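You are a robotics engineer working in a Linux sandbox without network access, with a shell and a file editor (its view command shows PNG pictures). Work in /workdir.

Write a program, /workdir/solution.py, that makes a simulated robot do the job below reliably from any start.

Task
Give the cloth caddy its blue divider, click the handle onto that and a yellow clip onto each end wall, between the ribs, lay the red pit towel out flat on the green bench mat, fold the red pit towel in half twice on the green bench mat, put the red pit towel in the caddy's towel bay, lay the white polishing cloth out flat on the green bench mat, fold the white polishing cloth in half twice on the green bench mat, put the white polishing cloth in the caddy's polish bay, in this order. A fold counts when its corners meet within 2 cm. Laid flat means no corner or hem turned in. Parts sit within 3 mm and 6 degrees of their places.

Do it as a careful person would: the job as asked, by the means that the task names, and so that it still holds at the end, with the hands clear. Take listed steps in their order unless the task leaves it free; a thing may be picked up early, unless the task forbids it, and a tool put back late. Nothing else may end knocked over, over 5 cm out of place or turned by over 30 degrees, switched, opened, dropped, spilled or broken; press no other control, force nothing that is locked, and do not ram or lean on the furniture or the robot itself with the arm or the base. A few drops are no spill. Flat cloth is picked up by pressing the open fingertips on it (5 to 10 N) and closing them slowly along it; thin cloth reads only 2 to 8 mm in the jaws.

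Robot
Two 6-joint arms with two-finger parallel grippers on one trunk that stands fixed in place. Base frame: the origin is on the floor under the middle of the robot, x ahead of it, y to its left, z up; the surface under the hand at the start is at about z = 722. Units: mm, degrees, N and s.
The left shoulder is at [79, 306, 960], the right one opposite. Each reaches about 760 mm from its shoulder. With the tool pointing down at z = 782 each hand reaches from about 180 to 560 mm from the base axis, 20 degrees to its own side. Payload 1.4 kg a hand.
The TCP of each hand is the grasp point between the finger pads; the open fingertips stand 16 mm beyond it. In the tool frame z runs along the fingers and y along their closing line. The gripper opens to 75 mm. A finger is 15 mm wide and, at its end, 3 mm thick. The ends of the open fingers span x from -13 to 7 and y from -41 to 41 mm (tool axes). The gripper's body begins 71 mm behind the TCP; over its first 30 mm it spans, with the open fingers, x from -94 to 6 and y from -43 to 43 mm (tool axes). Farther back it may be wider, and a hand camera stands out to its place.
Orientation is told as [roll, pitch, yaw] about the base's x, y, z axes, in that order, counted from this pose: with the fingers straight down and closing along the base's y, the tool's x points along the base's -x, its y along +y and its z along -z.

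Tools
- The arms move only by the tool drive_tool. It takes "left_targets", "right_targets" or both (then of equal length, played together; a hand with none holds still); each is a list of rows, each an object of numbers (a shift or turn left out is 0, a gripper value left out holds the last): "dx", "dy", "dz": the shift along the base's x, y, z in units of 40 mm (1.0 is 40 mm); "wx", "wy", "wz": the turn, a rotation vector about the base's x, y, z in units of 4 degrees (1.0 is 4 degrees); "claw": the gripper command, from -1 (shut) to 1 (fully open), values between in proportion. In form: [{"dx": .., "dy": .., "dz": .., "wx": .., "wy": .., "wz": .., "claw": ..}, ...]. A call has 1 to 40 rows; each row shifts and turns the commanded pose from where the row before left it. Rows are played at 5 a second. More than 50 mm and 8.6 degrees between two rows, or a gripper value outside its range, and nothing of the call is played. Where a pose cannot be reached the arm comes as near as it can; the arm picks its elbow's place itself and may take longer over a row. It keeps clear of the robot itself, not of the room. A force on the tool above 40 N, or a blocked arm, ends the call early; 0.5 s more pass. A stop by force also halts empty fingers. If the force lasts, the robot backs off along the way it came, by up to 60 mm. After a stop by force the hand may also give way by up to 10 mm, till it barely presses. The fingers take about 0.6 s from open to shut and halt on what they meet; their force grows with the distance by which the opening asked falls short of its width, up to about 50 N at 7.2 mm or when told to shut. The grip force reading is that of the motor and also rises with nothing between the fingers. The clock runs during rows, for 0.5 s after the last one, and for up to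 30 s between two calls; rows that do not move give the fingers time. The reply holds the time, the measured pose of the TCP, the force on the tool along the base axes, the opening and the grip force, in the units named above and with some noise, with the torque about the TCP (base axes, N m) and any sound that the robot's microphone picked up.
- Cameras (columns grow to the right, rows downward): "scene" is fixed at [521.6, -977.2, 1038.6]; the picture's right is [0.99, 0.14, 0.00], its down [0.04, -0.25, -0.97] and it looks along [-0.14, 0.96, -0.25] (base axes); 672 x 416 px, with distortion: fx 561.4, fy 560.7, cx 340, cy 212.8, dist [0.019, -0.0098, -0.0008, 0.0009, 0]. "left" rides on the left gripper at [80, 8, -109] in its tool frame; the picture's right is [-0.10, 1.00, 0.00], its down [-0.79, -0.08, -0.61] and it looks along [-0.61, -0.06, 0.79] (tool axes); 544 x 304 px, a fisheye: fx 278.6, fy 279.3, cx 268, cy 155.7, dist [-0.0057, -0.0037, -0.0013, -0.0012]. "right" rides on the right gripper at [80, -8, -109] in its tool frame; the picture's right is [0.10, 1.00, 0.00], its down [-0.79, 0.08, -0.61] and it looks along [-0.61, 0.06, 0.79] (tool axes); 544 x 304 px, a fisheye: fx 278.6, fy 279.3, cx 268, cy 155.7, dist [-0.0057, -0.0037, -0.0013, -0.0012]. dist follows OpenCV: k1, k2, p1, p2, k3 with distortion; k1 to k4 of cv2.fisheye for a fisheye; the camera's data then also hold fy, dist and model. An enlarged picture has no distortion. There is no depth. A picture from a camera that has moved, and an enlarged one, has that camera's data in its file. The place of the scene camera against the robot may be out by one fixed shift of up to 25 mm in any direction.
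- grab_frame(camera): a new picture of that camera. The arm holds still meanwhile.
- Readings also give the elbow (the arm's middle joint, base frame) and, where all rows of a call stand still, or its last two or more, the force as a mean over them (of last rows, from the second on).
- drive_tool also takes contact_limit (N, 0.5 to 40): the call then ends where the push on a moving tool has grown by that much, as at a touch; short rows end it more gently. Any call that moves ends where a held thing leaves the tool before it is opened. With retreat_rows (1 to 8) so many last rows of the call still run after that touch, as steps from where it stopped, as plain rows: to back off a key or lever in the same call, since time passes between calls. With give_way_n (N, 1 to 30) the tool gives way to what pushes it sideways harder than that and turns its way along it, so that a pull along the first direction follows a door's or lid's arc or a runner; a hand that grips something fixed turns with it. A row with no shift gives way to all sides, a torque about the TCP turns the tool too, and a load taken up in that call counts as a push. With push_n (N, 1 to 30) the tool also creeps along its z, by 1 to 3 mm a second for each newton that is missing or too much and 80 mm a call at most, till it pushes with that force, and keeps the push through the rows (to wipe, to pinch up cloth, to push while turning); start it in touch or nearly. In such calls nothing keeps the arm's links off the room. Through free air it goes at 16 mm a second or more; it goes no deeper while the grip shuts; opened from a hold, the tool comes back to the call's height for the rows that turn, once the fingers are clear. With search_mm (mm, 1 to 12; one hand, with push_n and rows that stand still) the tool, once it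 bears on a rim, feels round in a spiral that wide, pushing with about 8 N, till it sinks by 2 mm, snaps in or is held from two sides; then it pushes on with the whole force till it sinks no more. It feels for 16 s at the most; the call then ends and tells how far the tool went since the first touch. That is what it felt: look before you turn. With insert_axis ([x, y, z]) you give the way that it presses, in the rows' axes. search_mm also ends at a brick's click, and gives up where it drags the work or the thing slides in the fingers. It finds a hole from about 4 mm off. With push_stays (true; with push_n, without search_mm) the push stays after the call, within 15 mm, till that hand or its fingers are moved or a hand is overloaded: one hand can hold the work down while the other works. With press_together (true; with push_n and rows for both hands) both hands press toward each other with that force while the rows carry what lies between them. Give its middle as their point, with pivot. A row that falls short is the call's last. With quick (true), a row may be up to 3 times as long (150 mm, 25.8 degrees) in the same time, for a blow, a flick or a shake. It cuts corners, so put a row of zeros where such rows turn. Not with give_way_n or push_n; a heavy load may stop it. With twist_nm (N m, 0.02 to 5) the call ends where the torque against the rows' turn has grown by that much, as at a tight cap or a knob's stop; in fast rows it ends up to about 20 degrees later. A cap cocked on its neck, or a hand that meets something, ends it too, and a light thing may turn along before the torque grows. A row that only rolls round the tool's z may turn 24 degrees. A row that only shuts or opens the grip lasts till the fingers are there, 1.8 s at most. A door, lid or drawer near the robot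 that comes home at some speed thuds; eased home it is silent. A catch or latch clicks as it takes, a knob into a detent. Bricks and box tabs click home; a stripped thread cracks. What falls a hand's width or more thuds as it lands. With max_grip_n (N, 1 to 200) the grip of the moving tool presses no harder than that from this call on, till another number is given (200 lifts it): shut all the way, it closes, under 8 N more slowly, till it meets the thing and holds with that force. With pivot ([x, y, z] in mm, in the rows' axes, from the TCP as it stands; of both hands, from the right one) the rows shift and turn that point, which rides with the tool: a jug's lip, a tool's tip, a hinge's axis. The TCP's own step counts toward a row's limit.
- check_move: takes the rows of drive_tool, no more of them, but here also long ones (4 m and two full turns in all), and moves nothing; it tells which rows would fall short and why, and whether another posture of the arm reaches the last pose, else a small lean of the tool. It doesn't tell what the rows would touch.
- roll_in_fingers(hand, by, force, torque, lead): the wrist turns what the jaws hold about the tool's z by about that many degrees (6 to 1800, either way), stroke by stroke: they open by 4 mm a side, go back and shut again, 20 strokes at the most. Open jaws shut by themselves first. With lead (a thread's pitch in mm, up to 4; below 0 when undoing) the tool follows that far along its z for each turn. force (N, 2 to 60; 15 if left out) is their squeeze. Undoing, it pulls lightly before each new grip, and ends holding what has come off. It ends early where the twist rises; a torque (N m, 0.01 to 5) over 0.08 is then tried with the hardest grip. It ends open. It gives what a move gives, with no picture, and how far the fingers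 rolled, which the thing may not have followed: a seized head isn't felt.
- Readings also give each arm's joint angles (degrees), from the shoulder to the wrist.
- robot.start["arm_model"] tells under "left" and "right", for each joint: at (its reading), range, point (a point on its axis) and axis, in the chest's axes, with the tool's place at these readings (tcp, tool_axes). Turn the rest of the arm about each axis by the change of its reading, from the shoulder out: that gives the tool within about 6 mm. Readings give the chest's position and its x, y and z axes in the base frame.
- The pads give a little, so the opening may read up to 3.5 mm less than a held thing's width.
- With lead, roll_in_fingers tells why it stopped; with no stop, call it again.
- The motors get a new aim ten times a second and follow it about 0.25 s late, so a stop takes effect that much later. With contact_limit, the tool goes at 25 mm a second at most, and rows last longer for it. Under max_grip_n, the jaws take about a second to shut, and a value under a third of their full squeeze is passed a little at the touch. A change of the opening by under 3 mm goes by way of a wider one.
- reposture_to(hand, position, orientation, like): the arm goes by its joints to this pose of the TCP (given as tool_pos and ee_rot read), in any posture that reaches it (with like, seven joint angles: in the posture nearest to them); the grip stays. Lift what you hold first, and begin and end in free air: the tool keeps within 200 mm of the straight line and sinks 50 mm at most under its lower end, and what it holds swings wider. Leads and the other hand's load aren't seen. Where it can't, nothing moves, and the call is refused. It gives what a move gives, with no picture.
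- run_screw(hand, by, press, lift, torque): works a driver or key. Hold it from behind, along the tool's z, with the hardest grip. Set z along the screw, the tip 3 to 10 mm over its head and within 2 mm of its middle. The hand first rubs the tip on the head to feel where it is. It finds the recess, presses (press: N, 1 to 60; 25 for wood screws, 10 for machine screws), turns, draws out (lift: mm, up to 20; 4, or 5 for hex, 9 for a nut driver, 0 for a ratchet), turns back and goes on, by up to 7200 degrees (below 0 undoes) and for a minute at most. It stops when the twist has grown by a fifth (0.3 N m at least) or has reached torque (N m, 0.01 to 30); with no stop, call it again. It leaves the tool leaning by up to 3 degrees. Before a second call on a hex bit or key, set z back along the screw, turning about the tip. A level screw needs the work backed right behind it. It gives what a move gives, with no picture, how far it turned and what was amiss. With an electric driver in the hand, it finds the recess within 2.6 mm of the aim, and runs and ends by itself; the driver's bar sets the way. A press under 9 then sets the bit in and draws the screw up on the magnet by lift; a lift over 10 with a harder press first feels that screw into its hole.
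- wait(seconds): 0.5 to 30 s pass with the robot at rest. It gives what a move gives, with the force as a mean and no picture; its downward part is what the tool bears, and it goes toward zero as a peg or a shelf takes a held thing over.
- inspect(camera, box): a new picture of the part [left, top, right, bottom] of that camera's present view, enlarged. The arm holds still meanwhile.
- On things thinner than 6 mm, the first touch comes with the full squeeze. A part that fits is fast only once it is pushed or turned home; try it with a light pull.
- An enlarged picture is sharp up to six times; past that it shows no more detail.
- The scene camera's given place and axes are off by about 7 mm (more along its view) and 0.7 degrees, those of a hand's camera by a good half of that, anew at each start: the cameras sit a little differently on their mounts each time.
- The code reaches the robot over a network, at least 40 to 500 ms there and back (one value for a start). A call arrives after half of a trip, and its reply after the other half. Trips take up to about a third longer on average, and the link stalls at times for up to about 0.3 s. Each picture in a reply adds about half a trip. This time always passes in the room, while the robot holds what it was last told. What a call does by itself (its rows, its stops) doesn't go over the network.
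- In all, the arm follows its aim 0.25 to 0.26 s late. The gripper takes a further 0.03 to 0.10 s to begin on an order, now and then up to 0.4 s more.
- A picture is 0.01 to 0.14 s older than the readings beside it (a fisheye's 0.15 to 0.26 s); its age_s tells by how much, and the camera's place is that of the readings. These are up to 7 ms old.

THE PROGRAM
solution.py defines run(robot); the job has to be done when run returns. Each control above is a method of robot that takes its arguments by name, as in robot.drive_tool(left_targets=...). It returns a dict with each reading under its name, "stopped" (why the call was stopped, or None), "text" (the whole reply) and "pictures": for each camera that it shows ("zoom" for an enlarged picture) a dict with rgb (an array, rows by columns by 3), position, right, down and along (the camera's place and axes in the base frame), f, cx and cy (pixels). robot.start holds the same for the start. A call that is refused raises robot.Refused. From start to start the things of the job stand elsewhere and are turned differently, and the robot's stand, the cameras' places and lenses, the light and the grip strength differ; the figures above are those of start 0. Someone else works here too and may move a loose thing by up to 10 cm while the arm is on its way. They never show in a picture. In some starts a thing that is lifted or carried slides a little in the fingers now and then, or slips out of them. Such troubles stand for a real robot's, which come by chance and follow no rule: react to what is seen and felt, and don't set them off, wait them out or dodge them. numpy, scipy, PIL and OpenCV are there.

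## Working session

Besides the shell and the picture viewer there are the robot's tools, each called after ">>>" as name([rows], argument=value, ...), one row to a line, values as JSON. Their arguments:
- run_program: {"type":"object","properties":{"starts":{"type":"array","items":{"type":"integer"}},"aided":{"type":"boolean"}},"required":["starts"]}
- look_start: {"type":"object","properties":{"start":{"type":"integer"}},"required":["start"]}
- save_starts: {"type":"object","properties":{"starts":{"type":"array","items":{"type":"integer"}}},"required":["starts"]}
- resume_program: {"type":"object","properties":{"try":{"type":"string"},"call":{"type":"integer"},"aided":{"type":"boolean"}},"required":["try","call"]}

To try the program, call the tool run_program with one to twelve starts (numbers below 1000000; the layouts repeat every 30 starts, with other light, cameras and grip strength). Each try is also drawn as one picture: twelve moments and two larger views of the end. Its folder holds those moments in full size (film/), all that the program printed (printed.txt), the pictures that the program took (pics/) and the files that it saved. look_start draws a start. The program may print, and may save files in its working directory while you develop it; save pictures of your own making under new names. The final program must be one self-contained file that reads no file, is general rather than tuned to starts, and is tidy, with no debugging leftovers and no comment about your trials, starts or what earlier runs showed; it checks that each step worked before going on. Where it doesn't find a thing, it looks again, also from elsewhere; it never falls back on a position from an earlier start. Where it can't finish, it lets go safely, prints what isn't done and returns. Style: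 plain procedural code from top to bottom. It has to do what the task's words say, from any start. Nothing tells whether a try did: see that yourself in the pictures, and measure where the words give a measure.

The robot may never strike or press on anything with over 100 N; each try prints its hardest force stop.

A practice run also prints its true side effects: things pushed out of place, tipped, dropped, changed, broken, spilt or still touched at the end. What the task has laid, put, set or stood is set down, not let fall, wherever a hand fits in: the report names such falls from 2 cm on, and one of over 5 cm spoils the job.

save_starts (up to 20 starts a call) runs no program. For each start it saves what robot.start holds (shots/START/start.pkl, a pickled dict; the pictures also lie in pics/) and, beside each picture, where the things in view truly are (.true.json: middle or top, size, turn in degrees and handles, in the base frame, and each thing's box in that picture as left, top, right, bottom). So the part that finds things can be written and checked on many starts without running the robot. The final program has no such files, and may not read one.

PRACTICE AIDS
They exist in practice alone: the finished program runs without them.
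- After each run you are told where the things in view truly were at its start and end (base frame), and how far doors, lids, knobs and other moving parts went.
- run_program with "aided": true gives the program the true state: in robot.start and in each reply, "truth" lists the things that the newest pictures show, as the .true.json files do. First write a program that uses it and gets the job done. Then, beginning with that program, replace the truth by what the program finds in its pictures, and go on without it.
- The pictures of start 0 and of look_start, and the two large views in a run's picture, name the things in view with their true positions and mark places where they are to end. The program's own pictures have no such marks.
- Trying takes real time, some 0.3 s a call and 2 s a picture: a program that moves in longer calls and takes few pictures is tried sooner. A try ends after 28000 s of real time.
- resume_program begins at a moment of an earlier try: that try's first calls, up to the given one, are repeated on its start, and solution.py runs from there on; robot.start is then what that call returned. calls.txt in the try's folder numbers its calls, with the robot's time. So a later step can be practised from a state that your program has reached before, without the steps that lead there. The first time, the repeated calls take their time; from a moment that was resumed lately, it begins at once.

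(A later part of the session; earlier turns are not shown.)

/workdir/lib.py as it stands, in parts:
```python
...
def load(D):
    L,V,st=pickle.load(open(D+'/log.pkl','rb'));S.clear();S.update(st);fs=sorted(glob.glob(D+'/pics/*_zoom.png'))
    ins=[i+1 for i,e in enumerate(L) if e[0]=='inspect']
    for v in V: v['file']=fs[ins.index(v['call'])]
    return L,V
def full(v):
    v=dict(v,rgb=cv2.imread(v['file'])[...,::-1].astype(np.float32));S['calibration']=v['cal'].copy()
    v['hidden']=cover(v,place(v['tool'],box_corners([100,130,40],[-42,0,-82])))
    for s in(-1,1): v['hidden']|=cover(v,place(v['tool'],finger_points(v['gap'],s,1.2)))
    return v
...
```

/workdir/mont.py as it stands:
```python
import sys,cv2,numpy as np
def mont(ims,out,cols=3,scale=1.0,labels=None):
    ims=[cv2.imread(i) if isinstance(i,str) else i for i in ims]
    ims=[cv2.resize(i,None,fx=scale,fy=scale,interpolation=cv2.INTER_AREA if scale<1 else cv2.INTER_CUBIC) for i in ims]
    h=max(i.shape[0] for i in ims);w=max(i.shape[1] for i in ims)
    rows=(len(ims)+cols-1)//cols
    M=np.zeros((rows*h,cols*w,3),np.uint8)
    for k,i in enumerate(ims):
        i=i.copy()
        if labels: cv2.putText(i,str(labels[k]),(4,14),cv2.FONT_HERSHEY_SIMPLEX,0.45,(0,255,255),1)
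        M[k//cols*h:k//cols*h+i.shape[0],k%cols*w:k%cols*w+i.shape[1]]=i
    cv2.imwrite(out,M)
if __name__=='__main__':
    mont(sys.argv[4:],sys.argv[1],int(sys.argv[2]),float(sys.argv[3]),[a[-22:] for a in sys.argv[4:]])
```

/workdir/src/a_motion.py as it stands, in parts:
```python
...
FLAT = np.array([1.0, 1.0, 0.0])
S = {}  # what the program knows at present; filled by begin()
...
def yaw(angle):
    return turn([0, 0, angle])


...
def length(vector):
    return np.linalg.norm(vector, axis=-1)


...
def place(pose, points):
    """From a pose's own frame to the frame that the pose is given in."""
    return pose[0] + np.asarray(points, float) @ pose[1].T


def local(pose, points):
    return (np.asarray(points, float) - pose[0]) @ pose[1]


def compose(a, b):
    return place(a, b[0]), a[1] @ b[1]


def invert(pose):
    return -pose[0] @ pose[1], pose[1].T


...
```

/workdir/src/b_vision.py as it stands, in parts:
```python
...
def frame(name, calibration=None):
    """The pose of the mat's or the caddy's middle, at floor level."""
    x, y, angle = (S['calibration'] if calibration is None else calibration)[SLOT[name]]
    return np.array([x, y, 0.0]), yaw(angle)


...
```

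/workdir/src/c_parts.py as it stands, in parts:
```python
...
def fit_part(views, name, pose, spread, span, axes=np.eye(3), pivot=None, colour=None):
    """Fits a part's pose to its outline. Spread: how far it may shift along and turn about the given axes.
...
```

```bash
cd /workdir; cat ed.py mock.py; grep -v "locate\|fingertips\| line \|spot" runs/009_start17/log.txt | grep "=====\|above\|carry\|released\|fit clip 0.[0-4]" | cut -c1-130 | head -50
```

```text
import re
def sub(f,a,b,n=1):
    s=open('/workdir/src/'+f).read();assert s.count(a)>=1,(f,a);assert n==0 or s.count(a)==n,(f,a,s.count(a));open('/workdir/src/'+f,'w').write(s.replace(a,b))
def setdef(f,name,new):
    s=open('/workdir/src/'+f).read();m=re.search(r'^def '+name+r'\(.*?\n\n\n',s,re.S|re.M);assert m,name
    open('/workdir/src/'+f,'w').write(s[:m.start()]+(new.strip('\n')+'\n\n\n' if new.strip() else '')+s[m.end():])
"""Dry run of solution.py against a kinematic stand-in with a crude renderer (no physics)."""
import sys,os,pickle,json,time,copy,traceback,numpy as np,cv2
from scipy.spatial.transform import Rotation as Rot
M={};exec(open('/workdir/src/a_motion.py').read()+open('/workdir/src/b_vision.py').read(),M);globals().update({k:v for k,v in M.items() if k[0]!='_'})
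class Robot:
    class Refused(Exception): pass
    def __init__(s,n):
        s.start=pickle.load(open(f'/workdir/shots/{n%30}/start.pkl','rb'));th={};s.rng=np.random.default_rng(n)
        for c in ['scene','left','right']:
            for t in json.load(open(f'/workdir/shots/{n%30}/pics/000_{c}.true.json'))['things']: th[(t['name'],str(t.get('centre')))]=t
        s.start['truth']=list(th.values());s.st={k:copy.deepcopy(v) for k,v in s.start.items() if k!='pictures'};s.st['text']='';s.n=0;s.low=1e9;s.lim={}
        s.cmd={h:(np.array(s.st[h+'_tool_pos']),Rot.from_euler('xyz',s.st[h+'_ee_rot'],degrees=True).as_matrix()@DOWN) for h in SIDE}
        s.q={h:inverse(h,s.cmd[h]) for h in SIDE};s.err={h:ARM_GUESS+ARM_SPREAD*s.rng.normal(size=21)*.8 for h in SIDE}
        s.mount={h:compose(invert(s.cmd[h]),picture_pose(s.start['pictures'][h])) for h in SIDE}
        T={t['name']:t for t in s.st['truth']};s.T=T;s.cad=np.array(T['cloth caddy']['centre'])*FLAT;s.mat=s.cad+[-25,-268,0]
        s.parts=[dict(name=t['name'],pose=(np.array(t['centre']),yaw(t['yaw'])),size=np.array(t['size']),held=None) for t in s.st['truth'] if t['name'] in('blue divider','carrying handle','yellow label clip')]
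        s.cloth={k:np.array(T[k]['corners'])*FLAT+726*UP for k in('red pit towel','white polishing cloth') if k in T};s.hold={};s.done={k:0 for k in s.cloth}
    def true(s,h): return compose(base_error(h,s.err[h]),forward(h,s.q[h]+joint_error(s.err[h],s.q[h])-PLAY*np.tanh((inverse(h,s.cmd[h])-s.q[h])/.3)))
    def room(s,h):
        t=s.true(h);r=place(t,TIP)[2]-724.5
        for P in s.parts:
            if P['held'] and P['held'][0]==h:
                c=compose(t,P['held'][1])[0];x,y,_=abs(c-s.cad);k=P['name'][0]
                r=min(r,c[2]-(757 if k=='b' else 788 if k=='c' and x<6 and y<20 else 761 if k=='y' and x>160 and y<20 else 733))
        if len(s.hold)==2:
            d=length(place(s.true('left'),TIP)-place(s.true('right'),TIP));s.d0=getattr(s,'d0',None) or d;r=min(r,s.d0+4-d+(99 if getattr(s,'long',0) and s.row<s.rows-5 else 0))
        else: s.d0=None
        return r
    def upd(s):
        for P,t in zip(s.parts,[t for t in s.st['truth'] if t['name'] in('blue divider','carrying handle','yellow label clip')]): t['centre']=P['pose'][0].tolist();t['yaw']=bearing(P['pose'][1][:,0])
    def reply(s): s.upd();s.n+=1;assert s.n<3000;return dict(copy.deepcopy(s.st),pictures={})
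    def wait(s,seconds): s.st['time_s']+=seconds;return s.reply()
    def relay(s,k):
        s.done[k]+=1;d=s.done[k];a=130 if k[0]=='r' else 125
        P=[[[-130,60],[-70,60],[-50,130],[110,-60],[60,-110]],[[-a,a],[a-50,a],[a,a-50],[a,-a],[-a,-a]],[[-a,a],[a,a],[a,-a],[-a,-a]],[[-a,a],[0,a],[0,-a],[-a,-a]],[[-a,0],[0,0],[0,-a],[-a,-a]]]
        if d<=5: p=np.array(P[d-1])+s.mat[:2]
        else: p=np.array(P[2])/2+s.cad[:2]+[89 if k[0]=='r' else -89,0]
        s.cloth[k]=np.c_[p,[727]*len(p)];s.T[k]['own_corners']=s.cloth[k][[0,2,3,4] if d<3 else [0,1,2,3]].tolist();s.T[k]['lies_open']=[.5,.9,1,.5,.25,.25][min(d,6)-1]
    def drive_tool(s,**k):
        ns={len(k[h+'_targets']) for h in SIDE if h+'_targets' in k};assert len(ns)==1 and 1<=min(ns)<=40,ns
        s.st['text']='';s.long=min(ns)>8;s.d0=getattr(s,'d0',None);json.dumps(k,allow_nan=False);q=3 if k.get('quick') else 1
        for i in range(min(ns)):
          s.row,s.rows=i,min(ns)
          for h in SIDE:
            if h+'_targets' not in k: continue
            r=k[h+'_targets'][i]
            d=40*np.array([r.get(a,0) for a in('dx','dy','dz')],float);w=4*np.array([r.get(a,0) for a in('wx','wy','wz')],float)
            assert np.linalg.norm(d)<=50*q and np.linalg.norm(w)<=8.6*q and abs(r.get('claw',0))<=1,(d,w)
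            s.cmd[h]=(s.cmd[h][0]+d,turn(w)@s.cmd[h][1]);c=inverse(h,s.cmd[h]);b=(DEAD_BAND-PLAY)*s.rng.uniform(.9,1.2,6)
            if (c<JOINT_LOW-[5,5,12,5,5,5]).any() or (c>JOINT_HIGH+3.9).any(): s.lim.setdefault('>'.join([x.name for x in traceback.extract_stack()][3:-3]),(s.n,h,c.round().tolist()))
            q0=s.q[h].copy();q1=np.clip(q0,c-b,c+b);r0=s.room(h)
            for a_ in np.arange(1,11)/10 if r0<60 else [1]:
                s.q[h]=q0+a_*(q1-q0)
                if s.room(h)<min(0,r0)-1e-9: a_-=.1;s.q[h]=q0+a_*(q1-q0);break
            if a_<1:
                for P in s.parts:
                    if P['held'] and P['name'][0]!='b' and P['pose'][0][2]>750 and not P.get('snap') and s.st[h+'_opening']<30: P['snap']=1;s.st['text']='heard: snap'
            p,R=forward(h,s.q[h]);t=s.true(h);tip=place(t,TIP);s.low=min(s.low,tip[2])
            s.st[h+'_tool_pos']=list(p.round(1));s.st[h+'_ee_rot']=list(Rot.from_matrix(R@DOWN).as_euler('xyz',degrees=True).round(1))
            if 'claw' in r:
                g=37.5*(r['claw']+1)
                for P in s.parts:
                    wd=abs(t[1][:,1]@P['pose'][1]).round()@np.minimum(P['size'],70)
                    if P['held'] and P['held'][0]==h:
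                        if g>wd: P['held']=None
                        else: g=wd-1;P['pose']=compose(t,P['held'][1])
                    elif g<wd<=s.st[h+'_opening'] and (abs(local(P['pose'],tip))<P['size']/2+6).all(): P['held']=(h,compose(invert(t),P['pose']));g=wd-1
                if g<3 and h not in s.hold and s.st[h+'_opening']>=3 and tip[2]<735:
                    for n_,C in s.cloth.items():
                        if cv2.pointPolygonTest(np.float32(C[:,:2]),tuple(map(float,tip[:2])),True)>-25: s.hold[h]=n_
                if h in s.hold:
                    if g>8:
                        n_=s.hold.pop(h)
                        if not s.hold: s.relay(n_)
                    else: g=3
                s.st[h+'_opening']=g
        s.st['time_s']+=.2*min(ns)+.8
        return s.reply()
    def grab_frame(s,camera): s.n+=1;return dict(stopped=None,text='',truth=s.st['truth'],pictures={camera:s.start['pictures'][camera]})
    def inspect(s,camera,box):
        h=camera;s.n+=1;s.st['time_s']+=.4
        if h=='scene': return dict(stopped=None,text='',truth=s.st['truth'],pictures={'zoom':s.start['pictures'][h]})
        a=(np.array([[x,y] for x in np.linspace(box[0],box[2],3) for y in np.linspace(box[1],box[3],3)])-[268,155.7])/278.6;r=length(a)[:,None]+1e-9;a=a/r*np.tan(r)
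        f=544/np.ptp(a,axis=0).max();c=272-f*(a.max(0)+a.min(0))/2;e=s.err[h];t=s.true(h)
        v=dict(camera=compose(t,(s.mount[h][0]+e[6:9],turn(e[9:12])@s.mount[h][1])),f=f*3,centre=(c-.4)*3+1);im=np.full((1632,1632,3),190,np.uint8)
        def draw(P,col,hull=True):
            P=np.array(P,float)
            if hull: P=(P[:,None,None]+(P[None,:,None]-P[:,None,None])*np.linspace(0,1,30)[:,None]).reshape(-1,3);P=P[local(v['camera'],P)[:,2]>15]
            if len(P)>2: u=project(v,P).round().astype(np.int32);cv2.fillPoly(im,[cv2.convexHull(u) if hull else u],col)
        draw(box_corners([700,1800,0],s.mat+[155,200,722]),(205,170,115));draw(box_corners([320,330,0],s.mat+724*UP),(85,145,112))
        draw(box_corners(CADDY,s.cad+743.8*UP),(165,168,172))
        for x in(-69,109): draw(box_corners(LABEL,s.cad+[x,0,726.6]),(70,70,72))
        draw(box_corners([40,130,4],s.cad+[165,-193,724]),(130,130,132))
        for n_,C in s.cloth.items(): draw(C,(205,75,68) if n_[0]=='r' else (215,215,210),False)
        for P in sorted(s.parts,key=lambda P:-length(P['pose'][0]-v['camera'][0])):
            if P['name'][0]=='b': [draw(place(P['pose'],b),(30,165,210)) for b in(box_corners([171,4,40],[0,0,-11]),box_corners([70,4,22],[0,0,20]))]
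            else: draw(place(P['pose'],box_corners(P['size'])),(45,44,43) if P['name'][0]=='c' else (235,205,45))
        for sd in(-1,1): draw(place(t,finger_points(s.st[h+'_opening'],sd)[::1][[0,2,15,17,-1,-3,-16,-18]]*[1,1,1]-np.array([[0,0,0],[0,sd*1.4,0]]+[[0,0,0]]*2+[[0,sd*12,0],[0,0,0],[0,sd*12,0],[0,0,0]])),(65,65,63))
        im=cv2.GaussianBlur(cv2.resize(im,(544,544),interpolation=cv2.INTER_AREA),(0,0),.7);cv2.imwrite('pics/%03d_zoom.png'%s.n,im[...,::-1])
        p,R=compose(forward(h,s.q[h]),s.mount[h])
        return dict(stopped=None,text='',truth=s.st['truth'],pictures={'zoom':dict(rgb=im,position=p,right=R[:,0],down=R[:,1],along=R[:,2],f=f,cx=c[0],cy=c[1])})
for n in map(int,sys.argv[1:]):
    d=f'/tmp/mock_start{n}';os.system(f'rm -rf {d}; mkdir -p {d}/pics');os.chdir(d);G={'__name__':'solution'};t=time.time()
    exec(compile(open('/workdir/solution.py').read(),'/workdir/solution.py','exec'),G);r=Robot(n)
    try: G['run'](r)
    except Exception: traceback.print_exc()
    print(n,'calls',r.n,'sim s',round(r.st['time_s']),'lowest',round(r.low),'cpu',round(time.time()-t,1),list(r.lim.items())[:2],flush=True);os.system('grep -A14 EXC log.txt 2>/dev/null|grep -v "\\^"|tail -8')
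34 ===== divider 0 59.5
37 carry right divider cost 1.03 w 70.0 tilt 45.0 [ 0.0  3.5 14.2] [509.8  92.5 757.0]
46 carry right divider cost 1.08 w 70.0 tilt 45.0 [ 0.0  3.5 14.2] [509.9  92.4 757.0]
57 carry right divider cost 0.92 w 70.0 tilt 45.0 [ 0.0  3.5 14.2] [510.0  92.3 757.0]
72 carry right divider cost 0.91 w 70.0 tilt 45.0 [ 0.0  3.5 14.2] [509.8  92.2 757.0]
88 above divider felt [ 1.6  2.0 49.0] true [-1.0  4.0 50.0] -1.0 3
100 above divider felt [ 2.3  2.5 50.4] true [ 2.0  4.0 52.0] -1.0 1
116 above divider felt [ 0.2  0.3 40.6] true [-1.0  0.0 41.0] 0.0 1
126 released divider felt 0 true [0.0 0.0 0.0] 0.0 0
131 ===== handle 0 199.0
150 carry left handle cost 0.8 w 20.0 tilt 8.0 [-1.9  0.0 -4.3] [510.0  92.0 788.0]
164 above handle felt [ 2.1 -0.4 16.5] true [ 4.9  0.1 18.0] 0.0 2
176 above handle felt [ 0.0 -0.5 12.4] true [ 2.9  0.1 14.0] 0.0 2
190 above handle felt [ 0.8  0.2 11.7] true [ 3.9 -0.9 14.0] 0.0 2
207 above handle felt [ 3.9 -1.5 12.4] true [ 5.9 -2.9 14.0] 0.0 2
224 above handle felt [ 3.0 -0.7 13.4] true [ 5.9 -1.9 15.0] 0.0 2
236 above handle felt [-0.0 -0.3 11.2] true [ 1.9 -0.9 13.0] 0.0 2
240 released handle felt 0 true [-0.1  0.1  0.0] 0.0 0
240 ===== clip -1 378.2
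245 carry left clip cost 0.0 w 11.0 tilt -0.0 [-3.0  0.0 -4.0] [332.8  93.1 761.0]
257 above clip felt [ 2.0 -2.1 18.1] true [ 3.4 -2.1 18.0] 1.0 1
267 above clip felt [ 0.8 -1.6 18.0] true [ 2.4 -1.1 18.0] 1.0 1
277 above clip felt [ 2.3 -1.6 19.3] true [ 3.4 -1.1 19.0] 0.0 1
281 released clip felt 0 true [ 0.4 -0.1  0.0] 0.0 0
281 ===== clip 1 447.5
286 carry left clip cost 2.0 w 11.0 tilt 16.0 [-0.7  0.0 -4.5] [395.2 -56.3 733.0]
286 carry left clip cost 10.31 w 36.0 tilt 50.0 [ 0.0 11.3 -2.4] [687.1  93.5 761.0]
300 fit clip 0.28 err [ 3.2 -6.7  1.8] 0.89 tilt 0 0.02
311 carry left clip cost 10.37 w 36.0 tilt 50.0 [ 0.0 11.3 -2.4] [687.5  91.9 761.0]
314 fit clip 0.43 err [ 0.5 -3.9  1.9] -0.27 tilt 0 0.0
330 carry left clip cost 10.36 w 36.0 tilt 50.0 [ 0.0 11.3 -2.4] [687.5  92.0 761.0]
333 fit clip 0.44 err [-0.4 -3.0  2.1] -0.03 tilt 0 0.01
350 carry left clip cost 10.34 w 36.0 tilt 50.0 [ 0.0 11.3 -2.4] [687.4  92.0 761.0]
353 fit clip 0.44 err [-0.9 -2.8  1.8] 1.16 tilt 0 0.01
368 carry left clip cost 10.33 w 36.0 tilt 50.0 [ 0.0 11.3 -2.4] [687.4  92.0 761.0]
371 fit clip 0.44 err [-0.7 -3.0  1.9] 1.1 tilt 0 0.0
    log('=====',n,e,S['reply']['time_s']);mount(h,n,e)
```

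```bash
cd /workdir; cat > t2.py <<'E'
exec(open('lib.py').read())
note=note_part=lambda *a:0
pe=part_edges
for d in('009_start29','009_start10','009_start17'):
  L,VW=load('runs/'+d);n=0
  for v,w in zip(VW,VW[1:]):
    if v['who'].endswith('insert') and v.get('parts') and w['who'].endswith('insert'):
        name,p=v['parts'][-1]
        if name=='handle':
            n+=1
            if n>2: continue
        T=L[w['call']-1][2]['truth'];C=[t for t in T if t['name']=='cloth caddy'][0];S['calibration']=w['cal']
        F=frame('caddy');fe=lambda g:local(F,compose(w['tool'],g)[0])
        tr=min((local((np.array(C['centre'])*FLAT,yaw(C['yaw']+90)),t['centre']) for t in T if name in t['name']),key=lambda q:length(q-fe(compose(invert(v['tool']),p))))
        v=full(v);out=[]
        for sh in(0,.4,.8):
            part_edges=lambda nm:(lambda e:np.stack([e[:,0]-sh/2*(e[:,1]+e[:,2]),e[:,1],e[:,2]],1))(pe(nm))
            q,s=fit_part([v],name,p,np.array([3,1,3,1.5,4,1.5]),12,v['tool'][1],place(v['tool'],[0,0,8]),'not green' if name=='handle' else None)
            out+=[(tr-fe(compose(invert(v['tool']),q)))@w['tool'][1],round(s,2)]
        print(d[4:],v['call'],name,*out)
E
python3 t2.py
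```

```text
start29 76 divider [ 0.3 -0.0 -1.5] 0.91 [ 0.1 -0.1 -0.9] 0.94 [-0.0 -0.2 -0.3] 0.95
start29 111 handle [ 1.4  0.6 -2.3] 0.83 [ 0.4  0.5 -0.6] 0.83 [-0.6  0.4  1.2] 0.83
start29 128 handle [ 1.8  0.7 -1.6] 0.83 [0.8 0.6 0.2] 0.83 [-0.2  0.4  2.0] 0.79
start10 46 divider [-0.7 -0.3  0.7] 0.86 [-0.9 -0.4  1.4] 0.8 [-1.0 -0.5  2.0] 0.74
start10 81 handle [ 2.5  2.1 -4.5] 0.67 [ 1.7  1.8 -3.1] 0.67 [ 0.9  1.6 -1.5] 0.67
start10 106 clip [ 1.0  1.2 -1.3] 0.5 [ 0.3  1.1 -0.3] 0.55 [-0.8  1.1 -0.7] 0.5
start17 82 divider [ 0.3  0.4 -1.9] 0.78 [ 0.2  0.4 -1.4] 0.8 [ 0.2  0.4 -1.1] 0.78
start17 95 divider [ 0.6  0.5 -0.7] 0.89 [ 0.7  0.6 -0.5] 0.88 [ 0.6  0.7 -0.1] 0.88
start17 107 divider [ 0.2 -0.2 -0.9] 0.86 [ 0.3 -0.0 -0.7] 0.82 [ 0.3  0.1 -0.6] 0.82
start17 160 handle [ 0.6  1.3 -2.2] 0.77 [ 0.5  1.3 -0.7] 0.74 [0.5 1.2 0.6] 0.73
start17 171 handle [ 0.9  1.7 -1.8] 0.53 [ 0.9  1.6 -0.3] 0.55 [1.5 1.5 1.2] 0.47
start17 254 clip [ 0.7  1.2 -0.8] 0.65 [-0.5  1.1  1.0] 0.65 [-0.7  1.2  0.3] 0.45
start17 264 clip [ 1.2  0.9 -0.5] 0.6 [-0.4  0.7 -0.1] 0.55 [-1.7  0.6  0.4] 0.55
start17 274 clip [ 1.2  1.0 -1.2] 0.6 [0.0 0.8 0.7] 0.6 [ 0.5  1.2 -0.4] 0.4
```

```bash
cd /workdir && ls && wc -l src/* && cat src/a_motion.py
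```

```text
E.pkl
build.sh
cal0.py
cl.sh
coll.pkl
ed.py
lib.py
mock.py
mont.py
obs.pkl
obs2.pkl
obs3.pkl
p1.py
p2.py
p3.py
pics
runs
sc.py
shots
show.py
solution.py
src
src_008
start0
sysid.pkl
t1.py
t10.py
t11.py
t12.py
t13.py
t14.py
t15.py
t16.py
t17.py
t18.py
t19.py
t2.py
t20.py
t21.py
t22.py
t23.py
t24.py
t25.py
t26.py
t27.py
t28.py
t29.py
t3.py
t30.py
t4.py
t5.py
t6.py
t7.py
t8.py
t9.py
v
   368 src/a_motion.py
   395 src/b_vision.py
   436 src/c_parts.py
   528 src/d_cloth.py
    76 src/dbg.py
    92 src/e2.py
    30 src/e3.py
     6 src/e4.py
    27 src/e5.py
    25 src/e6.py
    98 src/p0_base.py
    11 src/y_begin.py
  2092 total
"""Assembles the cloth caddy, then lays out, folds and stows the towel and the polishing cloth.

Lengths are in mm, angles in degrees. A pose is a pair (position, rotation matrix) in the base frame.
"""
import cv2
import numpy as np
from scipy.spatial.transform import Rotation

# ---------------------------------------------------------------- geometry

UP = np.array([0.0, 0.0, 1.0])
FLAT = np.array([1.0, 1.0, 0.0])
S = {}  # what the program knows at present; filled by begin()


def turn(vector):
    return cv2.Rodrigues(np.radians(np.array(vector, float)))[0]


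def yaw(angle):
    return turn([0, 0, angle])


def turn_vector(rotation):
    return Rotation.from_matrix(rotation).as_rotvec(degrees=True)


def length(vector):
    return np.linalg.norm(vector, axis=-1)


def unit(vector):
    vector = np.asarray(vector, float)
    return vector / (length(vector)[..., None] + 1e-12)


def bearing(vector):
    return np.degrees(np.arctan2(vector[1], vector[0]))


def wrap(angle, period=360):
    return (angle + period / 2) % period - period / 2


def place(pose, points):
    """From a pose's own frame to the frame that the pose is given in."""
    return pose[0] + np.asarray(points, float) @ pose[1].T


def local(pose, points):
    return (np.asarray(points, float) - pose[0]) @ pose[1]


def compose(a, b):
    return place(a, b[0]), a[1] @ b[1]


def invert(pose):
    return -pose[0] @ pose[1], pose[1].T


def raised(pose, height):
    return pose[0] + height * UP, pose[1]


def at_height(point, z):
    return np.array([point[0], point[1], z], float)


# ---------------------------------------------------------------- the arms

SIDE = {'left': 1, 'right': -1}
DOWN = np.diag([-1.0, 1.0, -1.0])
TIP = np.array([4.0, 0.0, 16.0])  # the fingertips, in the tool frame
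UPPER_ARM, FOREARM, WRIST, ELBOW_BEND = 264.0, 252.2, 74.0, np.radians(13.77)
FLANGE = np.array([44.06, 0.0, 166.3])
JOINT_LOW = np.array([-143, -83, 42, -83, 7, -113])
JOINT_HIGH = np.array([143, 113, 170, 83, 173, 113])
DEAD_BAND = np.array([0.5, 1.1, 0.95, 0.83, 0.84, 0.85])  # how far friction and play keep a joint behind its command
PLAY = np.array([0.2, 0.06, 0.05, 0.08, 0.12, 0.2])
STIFFNESS = np.array([80.0, 80.0, 80.0, 10.0, 10.0, 10.0])  # N m per radian
TABLE = 722.0
CLEAR = TABLE + 128  # a TCP this high passes over everything on the bench

# Calibration, estimated from the pictures. For each arm: joint offsets (6), the camera's shift and turn on its
# mount (6), the arm base's shift and turn (6) and sag (3). For the mat and the caddy: x, y and yaw.
SLOT = {'left': slice(0, 21), 'right': slice(21, 42), 'mat': slice(42, 45), 'caddy': slice(45, 48)}
ARM_GUESS = np.r_[0, -0.5, 0.2, np.zeros(13), -0.55, 0, 0.04, 0.07, 0.42]
ARM_SPREAD = np.r_[0.6, 0.8, 1, 2.4, 1.4, 2.7, 3, 3, 3.7, [0.35] * 3, 5, 3, 3, 0.3, 0.5, 0.4, 0.03, 0.1, 0.3]


def arm_base(hand):
    return np.array([60.0, 300.0 * SIDE[hand], 960.0])


def forward(hand, joints):
    swing, shoulder, elbow, wrist, roll, spin = np.radians(joints)
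    out = np.array([np.cos(swing), np.sin(swing), 0])
    side = np.array([-out[1], out[0], 0])
    pitch = shoulder + elbow + wrist
    links = np.array([UPPER_ARM, FOREARM, WRIST])
    slopes = np.array([shoulder, shoulder + elbow - ELBOW_BEND, pitch])
    centre = arm_base(hand) + out * (20 + links @ np.sin(slopes)) + UP * (links @ np.cos(slopes))
    ahead = out * np.sin(pitch) + UP * np.cos(pitch)
    x = out * np.cos(pitch) - UP * np.sin(pitch)
    y = side * np.sin(roll) - ahead * np.cos(roll)
    rotation = np.column_stack([x * np.cos(spin) + y * np.sin(spin), y * np.cos(spin) - x * np.sin(spin),
                                ahead * np.sin(roll) + side * np.cos(roll)])
    return centre + rotation @ FLANGE, rotation


def inverse(hand, pose):
    """Joint angles for a pose; the elbow comes out straight if the pose is too far away."""
    centre = pose[0] - pose[1] @ FLANGE - arm_base(hand)
    swing = np.arctan2(centre[1], centre[0])
    out = np.array([np.cos(swing), np.sin(swing), 0])
    side = np.array([-out[1], out[0], 0])
    z = pose[1][:, 2]
    pitch = np.arctan2(z @ out, z[2]) % (2 * np.pi)
    radius, height = centre @ out - 20 - WRIST * np.sin(pitch), centre[2] - WRIST * np.cos(pitch)
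    bend = np.arccos(max(-1, min(1, (radius ** 2 + height ** 2 - UPPER_ARM ** 2 - FOREARM ** 2) / (2 * UPPER_ARM * FOREARM))))
    shoulder = np.arctan2(radius, height) - np.arctan2(FOREARM * np.sin(bend), UPPER_ARM + FOREARM * np.cos(bend))
    roll = np.arccos(max(-1, min(1, z @ side)))
    x = out * np.cos(pitch) - UP * np.sin(pitch)
    y = side * np.sin(roll) - (out * np.sin(pitch) + UP * np.cos(pitch)) * np.cos(roll)
    spin = np.arctan2(y @ pose[1][:, 0], x @ pose[1][:, 0])
    return np.degrees([swing, shoulder, bend + ELBOW_BEND, pitch - shoulder - bend - ELBOW_BEND, roll, spin])


def joint_error(errors, joints):
    """By how much the true joint angles exceed the motors' readings."""
    _, shoulder, elbow, wrist, roll, _ = np.radians(joints)
    on_wrist = (0.74 + 0.6 * np.sin(roll)) * np.sin(shoulder + elbow + wrist)
    on_elbow = on_wrist + 4.5 * np.sin(shoulder + elbow - ELBOW_BEND)
    error = errors[:6].copy()
    error[1:4] += errors[18:21] * [on_elbow + 7.9 * np.sin(shoulder), on_elbow, on_wrist]
    return error


def base_error(hand, errors):
    rotation = turn(errors[15:18])
    shift = errors[12:15] + [4.4 * errors[3], 2.2 * errors[4], 0]  # wrist offsets turn the hand more than they move its tips
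    return arm_base(hand) + shift - rotation @ arm_base(hand), rotation


def errors_of(hand):
    return S['calibration'][SLOT[hand]]


def reading(hand):
    rotation = Rotation.from_euler('xyz', S['reply'][hand + '_ee_rot'], degrees=True).as_matrix()
    return np.array(S['reply'][hand + '_tool_pos'], float), rotation @ DOWN


def opening(hand):
    return S['reply'][hand + '_opening']


def true_joints(hand, read, errors):
    joints = inverse(hand, read)
    return joints + joint_error(errors, joints) - PLAY * np.tanh((inverse(hand, S['command'][hand]) - joints) / 0.3)


def true_pose(hand, read, errors):
    return compose(base_error(hand, errors), forward(hand, true_joints(hand, read, errors)))


def tool(hand):
    """Where the TCP truly is."""
    return true_pose(hand, reading(hand), errors_of(hand))


def joints_for(hand, pose):
    return inverse(hand, compose(invert(base_error(hand, errors_of(hand))), pose))


def goal(hand):
    """Where the TCP will be after the moves planned so far."""
    return compose(base_error(hand, errors_of(hand)), forward(hand, S['goal'][hand]))


def reserve(hand, pose):
    """The least distance of a joint from the end of its useful range; below zero the pose is out of reach."""
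    joints = joints_for(hand, pose)
    return min((joints - JOINT_LOW).min(), (JOINT_HIGH - joints).min())


def aim(point, heading, tilt):
    """The pose with the fingertips at a point, leaning so that they point along a heading, with the jaws level."""
    rotation = yaw(heading) @ turn([0, -tilt, 0]) @ DOWN
    return point - rotation @ TIP, rotation


def outward(hand, point):
    return bearing(point - arm_base(hand))


def leaning(hand, point, rotation):
    """The pose with the fingertips at a point that the arm reaches with the least lean and spin away from a rotation."""
    across, poses = yaw(outward(hand, point))[:, 1], []
    for lean in sorted(range(-60, 90, 3), key=abs):
        turned = turn(-lean * across) @ rotation
        spin = joints_for(hand, (point - turned @ TIP, turned))[5]
        turned = turned @ yaw(np.clip(spin, -104, 104) - spin)
        poses.append((point - turned @ TIP, turned))
        if reserve(hand, poses[-1]) > 4:
            return poses[-1]
    return max(poses, key=lambda pose: reserve(hand, pose))


def reach(hand, point, tilt=0):
    return leaning(hand, point, aim(point, outward(hand, point), tilt)[1])


# ---------------------------------------------------------------- moving

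def forget_command(hand):
    """After a stop the robot takes the place where the hand stands as its new command."""
    S['command'][hand] = reading(hand)
    S['goal'][hand] = true_joints(hand, reading(hand), errors_of(hand))
    S['lead'][hand], S['trim'][hand] = np.zeros(6), np.zeros(6)
    S['push'][hand] = np.zeros(3)


def levers(hand, joints, point=TIP):
    """How a point of the tool moves with each joint, in mm a degree."""
    at = place(forward(hand, joints), point)
    return np.array([place(forward(hand, joints + step), point) - at for step in np.eye(6) * 0.01]) / 0.01


def queue_row(hand):
    """Queues the command that takes the joints to their goal against friction and makes them give the push."""
    joints = S['goal'][hand]
    command = joints - joint_error(errors_of(hand), joints) + S['lead'][hand] + S['trim'][hand]
    if S['push'][hand].any():
        torques = np.degrees(levers(hand, joints)) @ S['push'][hand] / 1000
        command += np.degrees(torques / STIFFNESS)
    S['queue'][hand].append((forward(hand, np.clip(command, JOINT_LOW - [4, 4, 20, 4, 4, 4], JOINT_HIGH + 4)), S['claw'][hand]))


def route(hand, pose, count):
    """Joint angles along the straight line to a pose, or straight through joint space if that line can't be held."""
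    start, first, last = goal(hand), S['goal'][hand], joints_for(hand, pose)
    swing = turn_vector(pose[1] @ start[1].T)
    shares = np.arange(count + 1) / count
    path = np.array([joints_for(hand, (start[0] + share * (pose[0] - start[0]), turn(share * swing) @ start[1])) for share in shares])
    low, high = np.min([JOINT_LOW, first, last], 0) - 2, np.max([JOINT_HIGH, first, last], 0) + 2
    if (path < low).any() or (path > high).any() or np.abs(np.diff(path, axis=0)).max() > 30:
        path = first + shares[:, None] * (last - first)
    return path[1:]


def rows_needed(hand, pose, step):
    swing = max(length(turn_vector(pose[1] @ goal(hand)[1].T)), abs(joints_for(hand, pose)[5] - S['goal'][hand][5]) * 0.8)
    return int(max(length(pose[0] - goal(hand)[0]) / step, swing / 7)) + 1


def plan(hand, pose=None, claw=None, step=35, rows=None, push=None):
    """Queues a move (step: mm a row). The opening and the force on what the tips touch change evenly along it."""
    pose = pose or goal(hand)
    count = rows or rows_needed(hand, pose, step)
    for index, joints in enumerate(route(hand, pose, count)):
        S['lead'][hand] = np.clip(S['lead'][hand] + (joints - S['goal'][hand]) * DEAD_BAND / 0.2, -DEAD_BAND, DEAD_BAND)
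        S['goal'][hand] = joints
        if claw is not None:
            S['claw'][hand] += (claw - S['claw'][hand]) / (count - index)
        if push is not None:
            S['push'][hand] = S['push'][hand] + (push - S['push'][hand]) / (count - index)
        queue_row(hand)


def pause(hand, rows):
    for _ in range(rows):
        queue_row(hand)


def plan_together(poses, step=35, **options):
    """Queues moves of one or both hands that begin and end at the same time."""
    longest = max(len(S['queue'][hand]) for hand in poses)
    count = max(rows_needed(hand, pose, step) for hand, pose in poses.items())
    for hand, pose in poses.items():
        pause(hand, longest - len(S['queue'][hand]))
        plan(hand, pose, rows=count, **options)


def play():
    """Runs the queued moves. Tells whether they ran to their end."""
    hands = [hand for hand in SIDE if S['queue'][hand]]
    rows = {hand: [] for hand in hands}
    for index in range(max(len(queue) for queue in S['queue'].values())):
        steps = {}
        for hand in hands:
            pose, claw = S['queue'][hand][min(index, len(S['queue'][hand]) - 1)]
            steps[hand] = pose[0] - S['command'][hand][0], turn_vector(pose[1] @ S['command'][hand][1].T), claw
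            S['command'][hand] = pose
        parts = 1 + int(max(max(length(shift) / 49.5, length(swing) / 8.5) for shift, swing, _ in steps.values()))
        for hand, (shift, swing, claw) in steps.items():
            values = np.r_[shift / 40 / parts, swing / 4 / parts, np.clip(claw / 37.5 - 1, -1, 1)]
            rows[hand] += [dict(zip(('dx', 'dy', 'dz', 'wx', 'wy', 'wz', 'claw'), values.tolist()))] * parts
    S['queue'] = {hand: [] for hand in SIDE}
    for first in range(0, len(rows[hands[0]]) if hands else 0, 40):
        S['reply'] = S['robot'].drive_tool(**{hand + '_targets': rows[hand][first:first + 40] for hand in hands})
        S['snaps'] += 'snap' in S['reply']['text'] or 'click' in S['reply']['text']
        if S['reply']['stopped'] or 'out of reach' in S['reply']['text']:
            for hand in hands:
                forget_command(hand)
            return False
    return True


def travel(hand, pose, claw=None, height=CLEAR):
    """Queues a move that rises clear, crosses over and comes down to a pose."""
    start = goal(hand)
    if length((pose[0] - start[0]) * FLAT) > 12 or length(turn_vector(pose[1] @ start[1].T)) > 10:
        if start[0][2] < height - 5:
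            plan(hand, raised(start, height - start[0][2]))
            pause(hand, 1)
        S['trim'][hand] = np.zeros(6)
        plan(hand, raised(pose, max(0, height - pose[0][2])), claw, step=42)
    plan(hand, pose, claw, step=25)


def tips(hand):
    return place(tool(hand), TIP)


def relax(hand):
    """Queues a row that takes all force off the hand where it stands."""
    S['goal'][hand] = joints_for(hand, tool(hand))
    S['lead'][hand], S['trim'][hand], S['push'][hand] = np.zeros(6), np.zeros(6), np.zeros(3)
    queue_row(hand)


def dip(hand, depth, rows):
    """Queues a move down by the shoulder alone, which leaves the other joints as they stand."""
    change = -depth / levers(hand, S['goal'][hand])[1, 2]
    S['lead'][hand][1] = np.sign(change) * DEAD_BAND[1]
    for _ in range(rows):
        S['goal'][hand] = S['goal'][hand] + [0, change / rows, 0, 0, 0, 0]
        queue_row(hand)


def line_up(hand, pose, height, point=TIP, tolerance=0.8):
    """Stops above a pose so that a dip takes a point of the tool to its place. The wrist makes up for the other joints' friction."""
    target = joints_for(hand, pose)
    lever = levers(hand, target, point)
    sway = length(lever - lever[1] * lever[:, 2:] / lever[1, 2])
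    plan(hand, compose(base_error(hand, errors_of(hand)), forward(hand, target + [0, height / lever[1, 2], 0, 0, 0, 0])), step=7)
    pause(hand, 1)
    urge = np.zeros(6)
    for _ in range(7):
        if not play():
            return
        joints = joints_for(hand, tool(hand))
        steps = np.linalg.solve(lever[[1, 3, 4]].T, (target - joints) @ lever)[1:]
        note('line', steps * sway[3:5])
        for joint, step in zip((3, 4), steps):
            if abs(step) * sway[joint] > tolerance:
                way = np.sign(step)
                urge[joint] = urge[joint] + 0.12 * way if urge[joint] * way > 0 else 0.01 * way
                S['lead'][hand][joint] = way * DEAD_BAND[joint]
                S['trim'][hand][joint] = np.clip(joints[joint] + step + urge[joint] - S['goal'][hand][joint], -2.5, 2.5)
        if (np.abs(steps) * sway[3:5]).max() <= tolerance:
            return
        pause(hand, 1)
    play()
```

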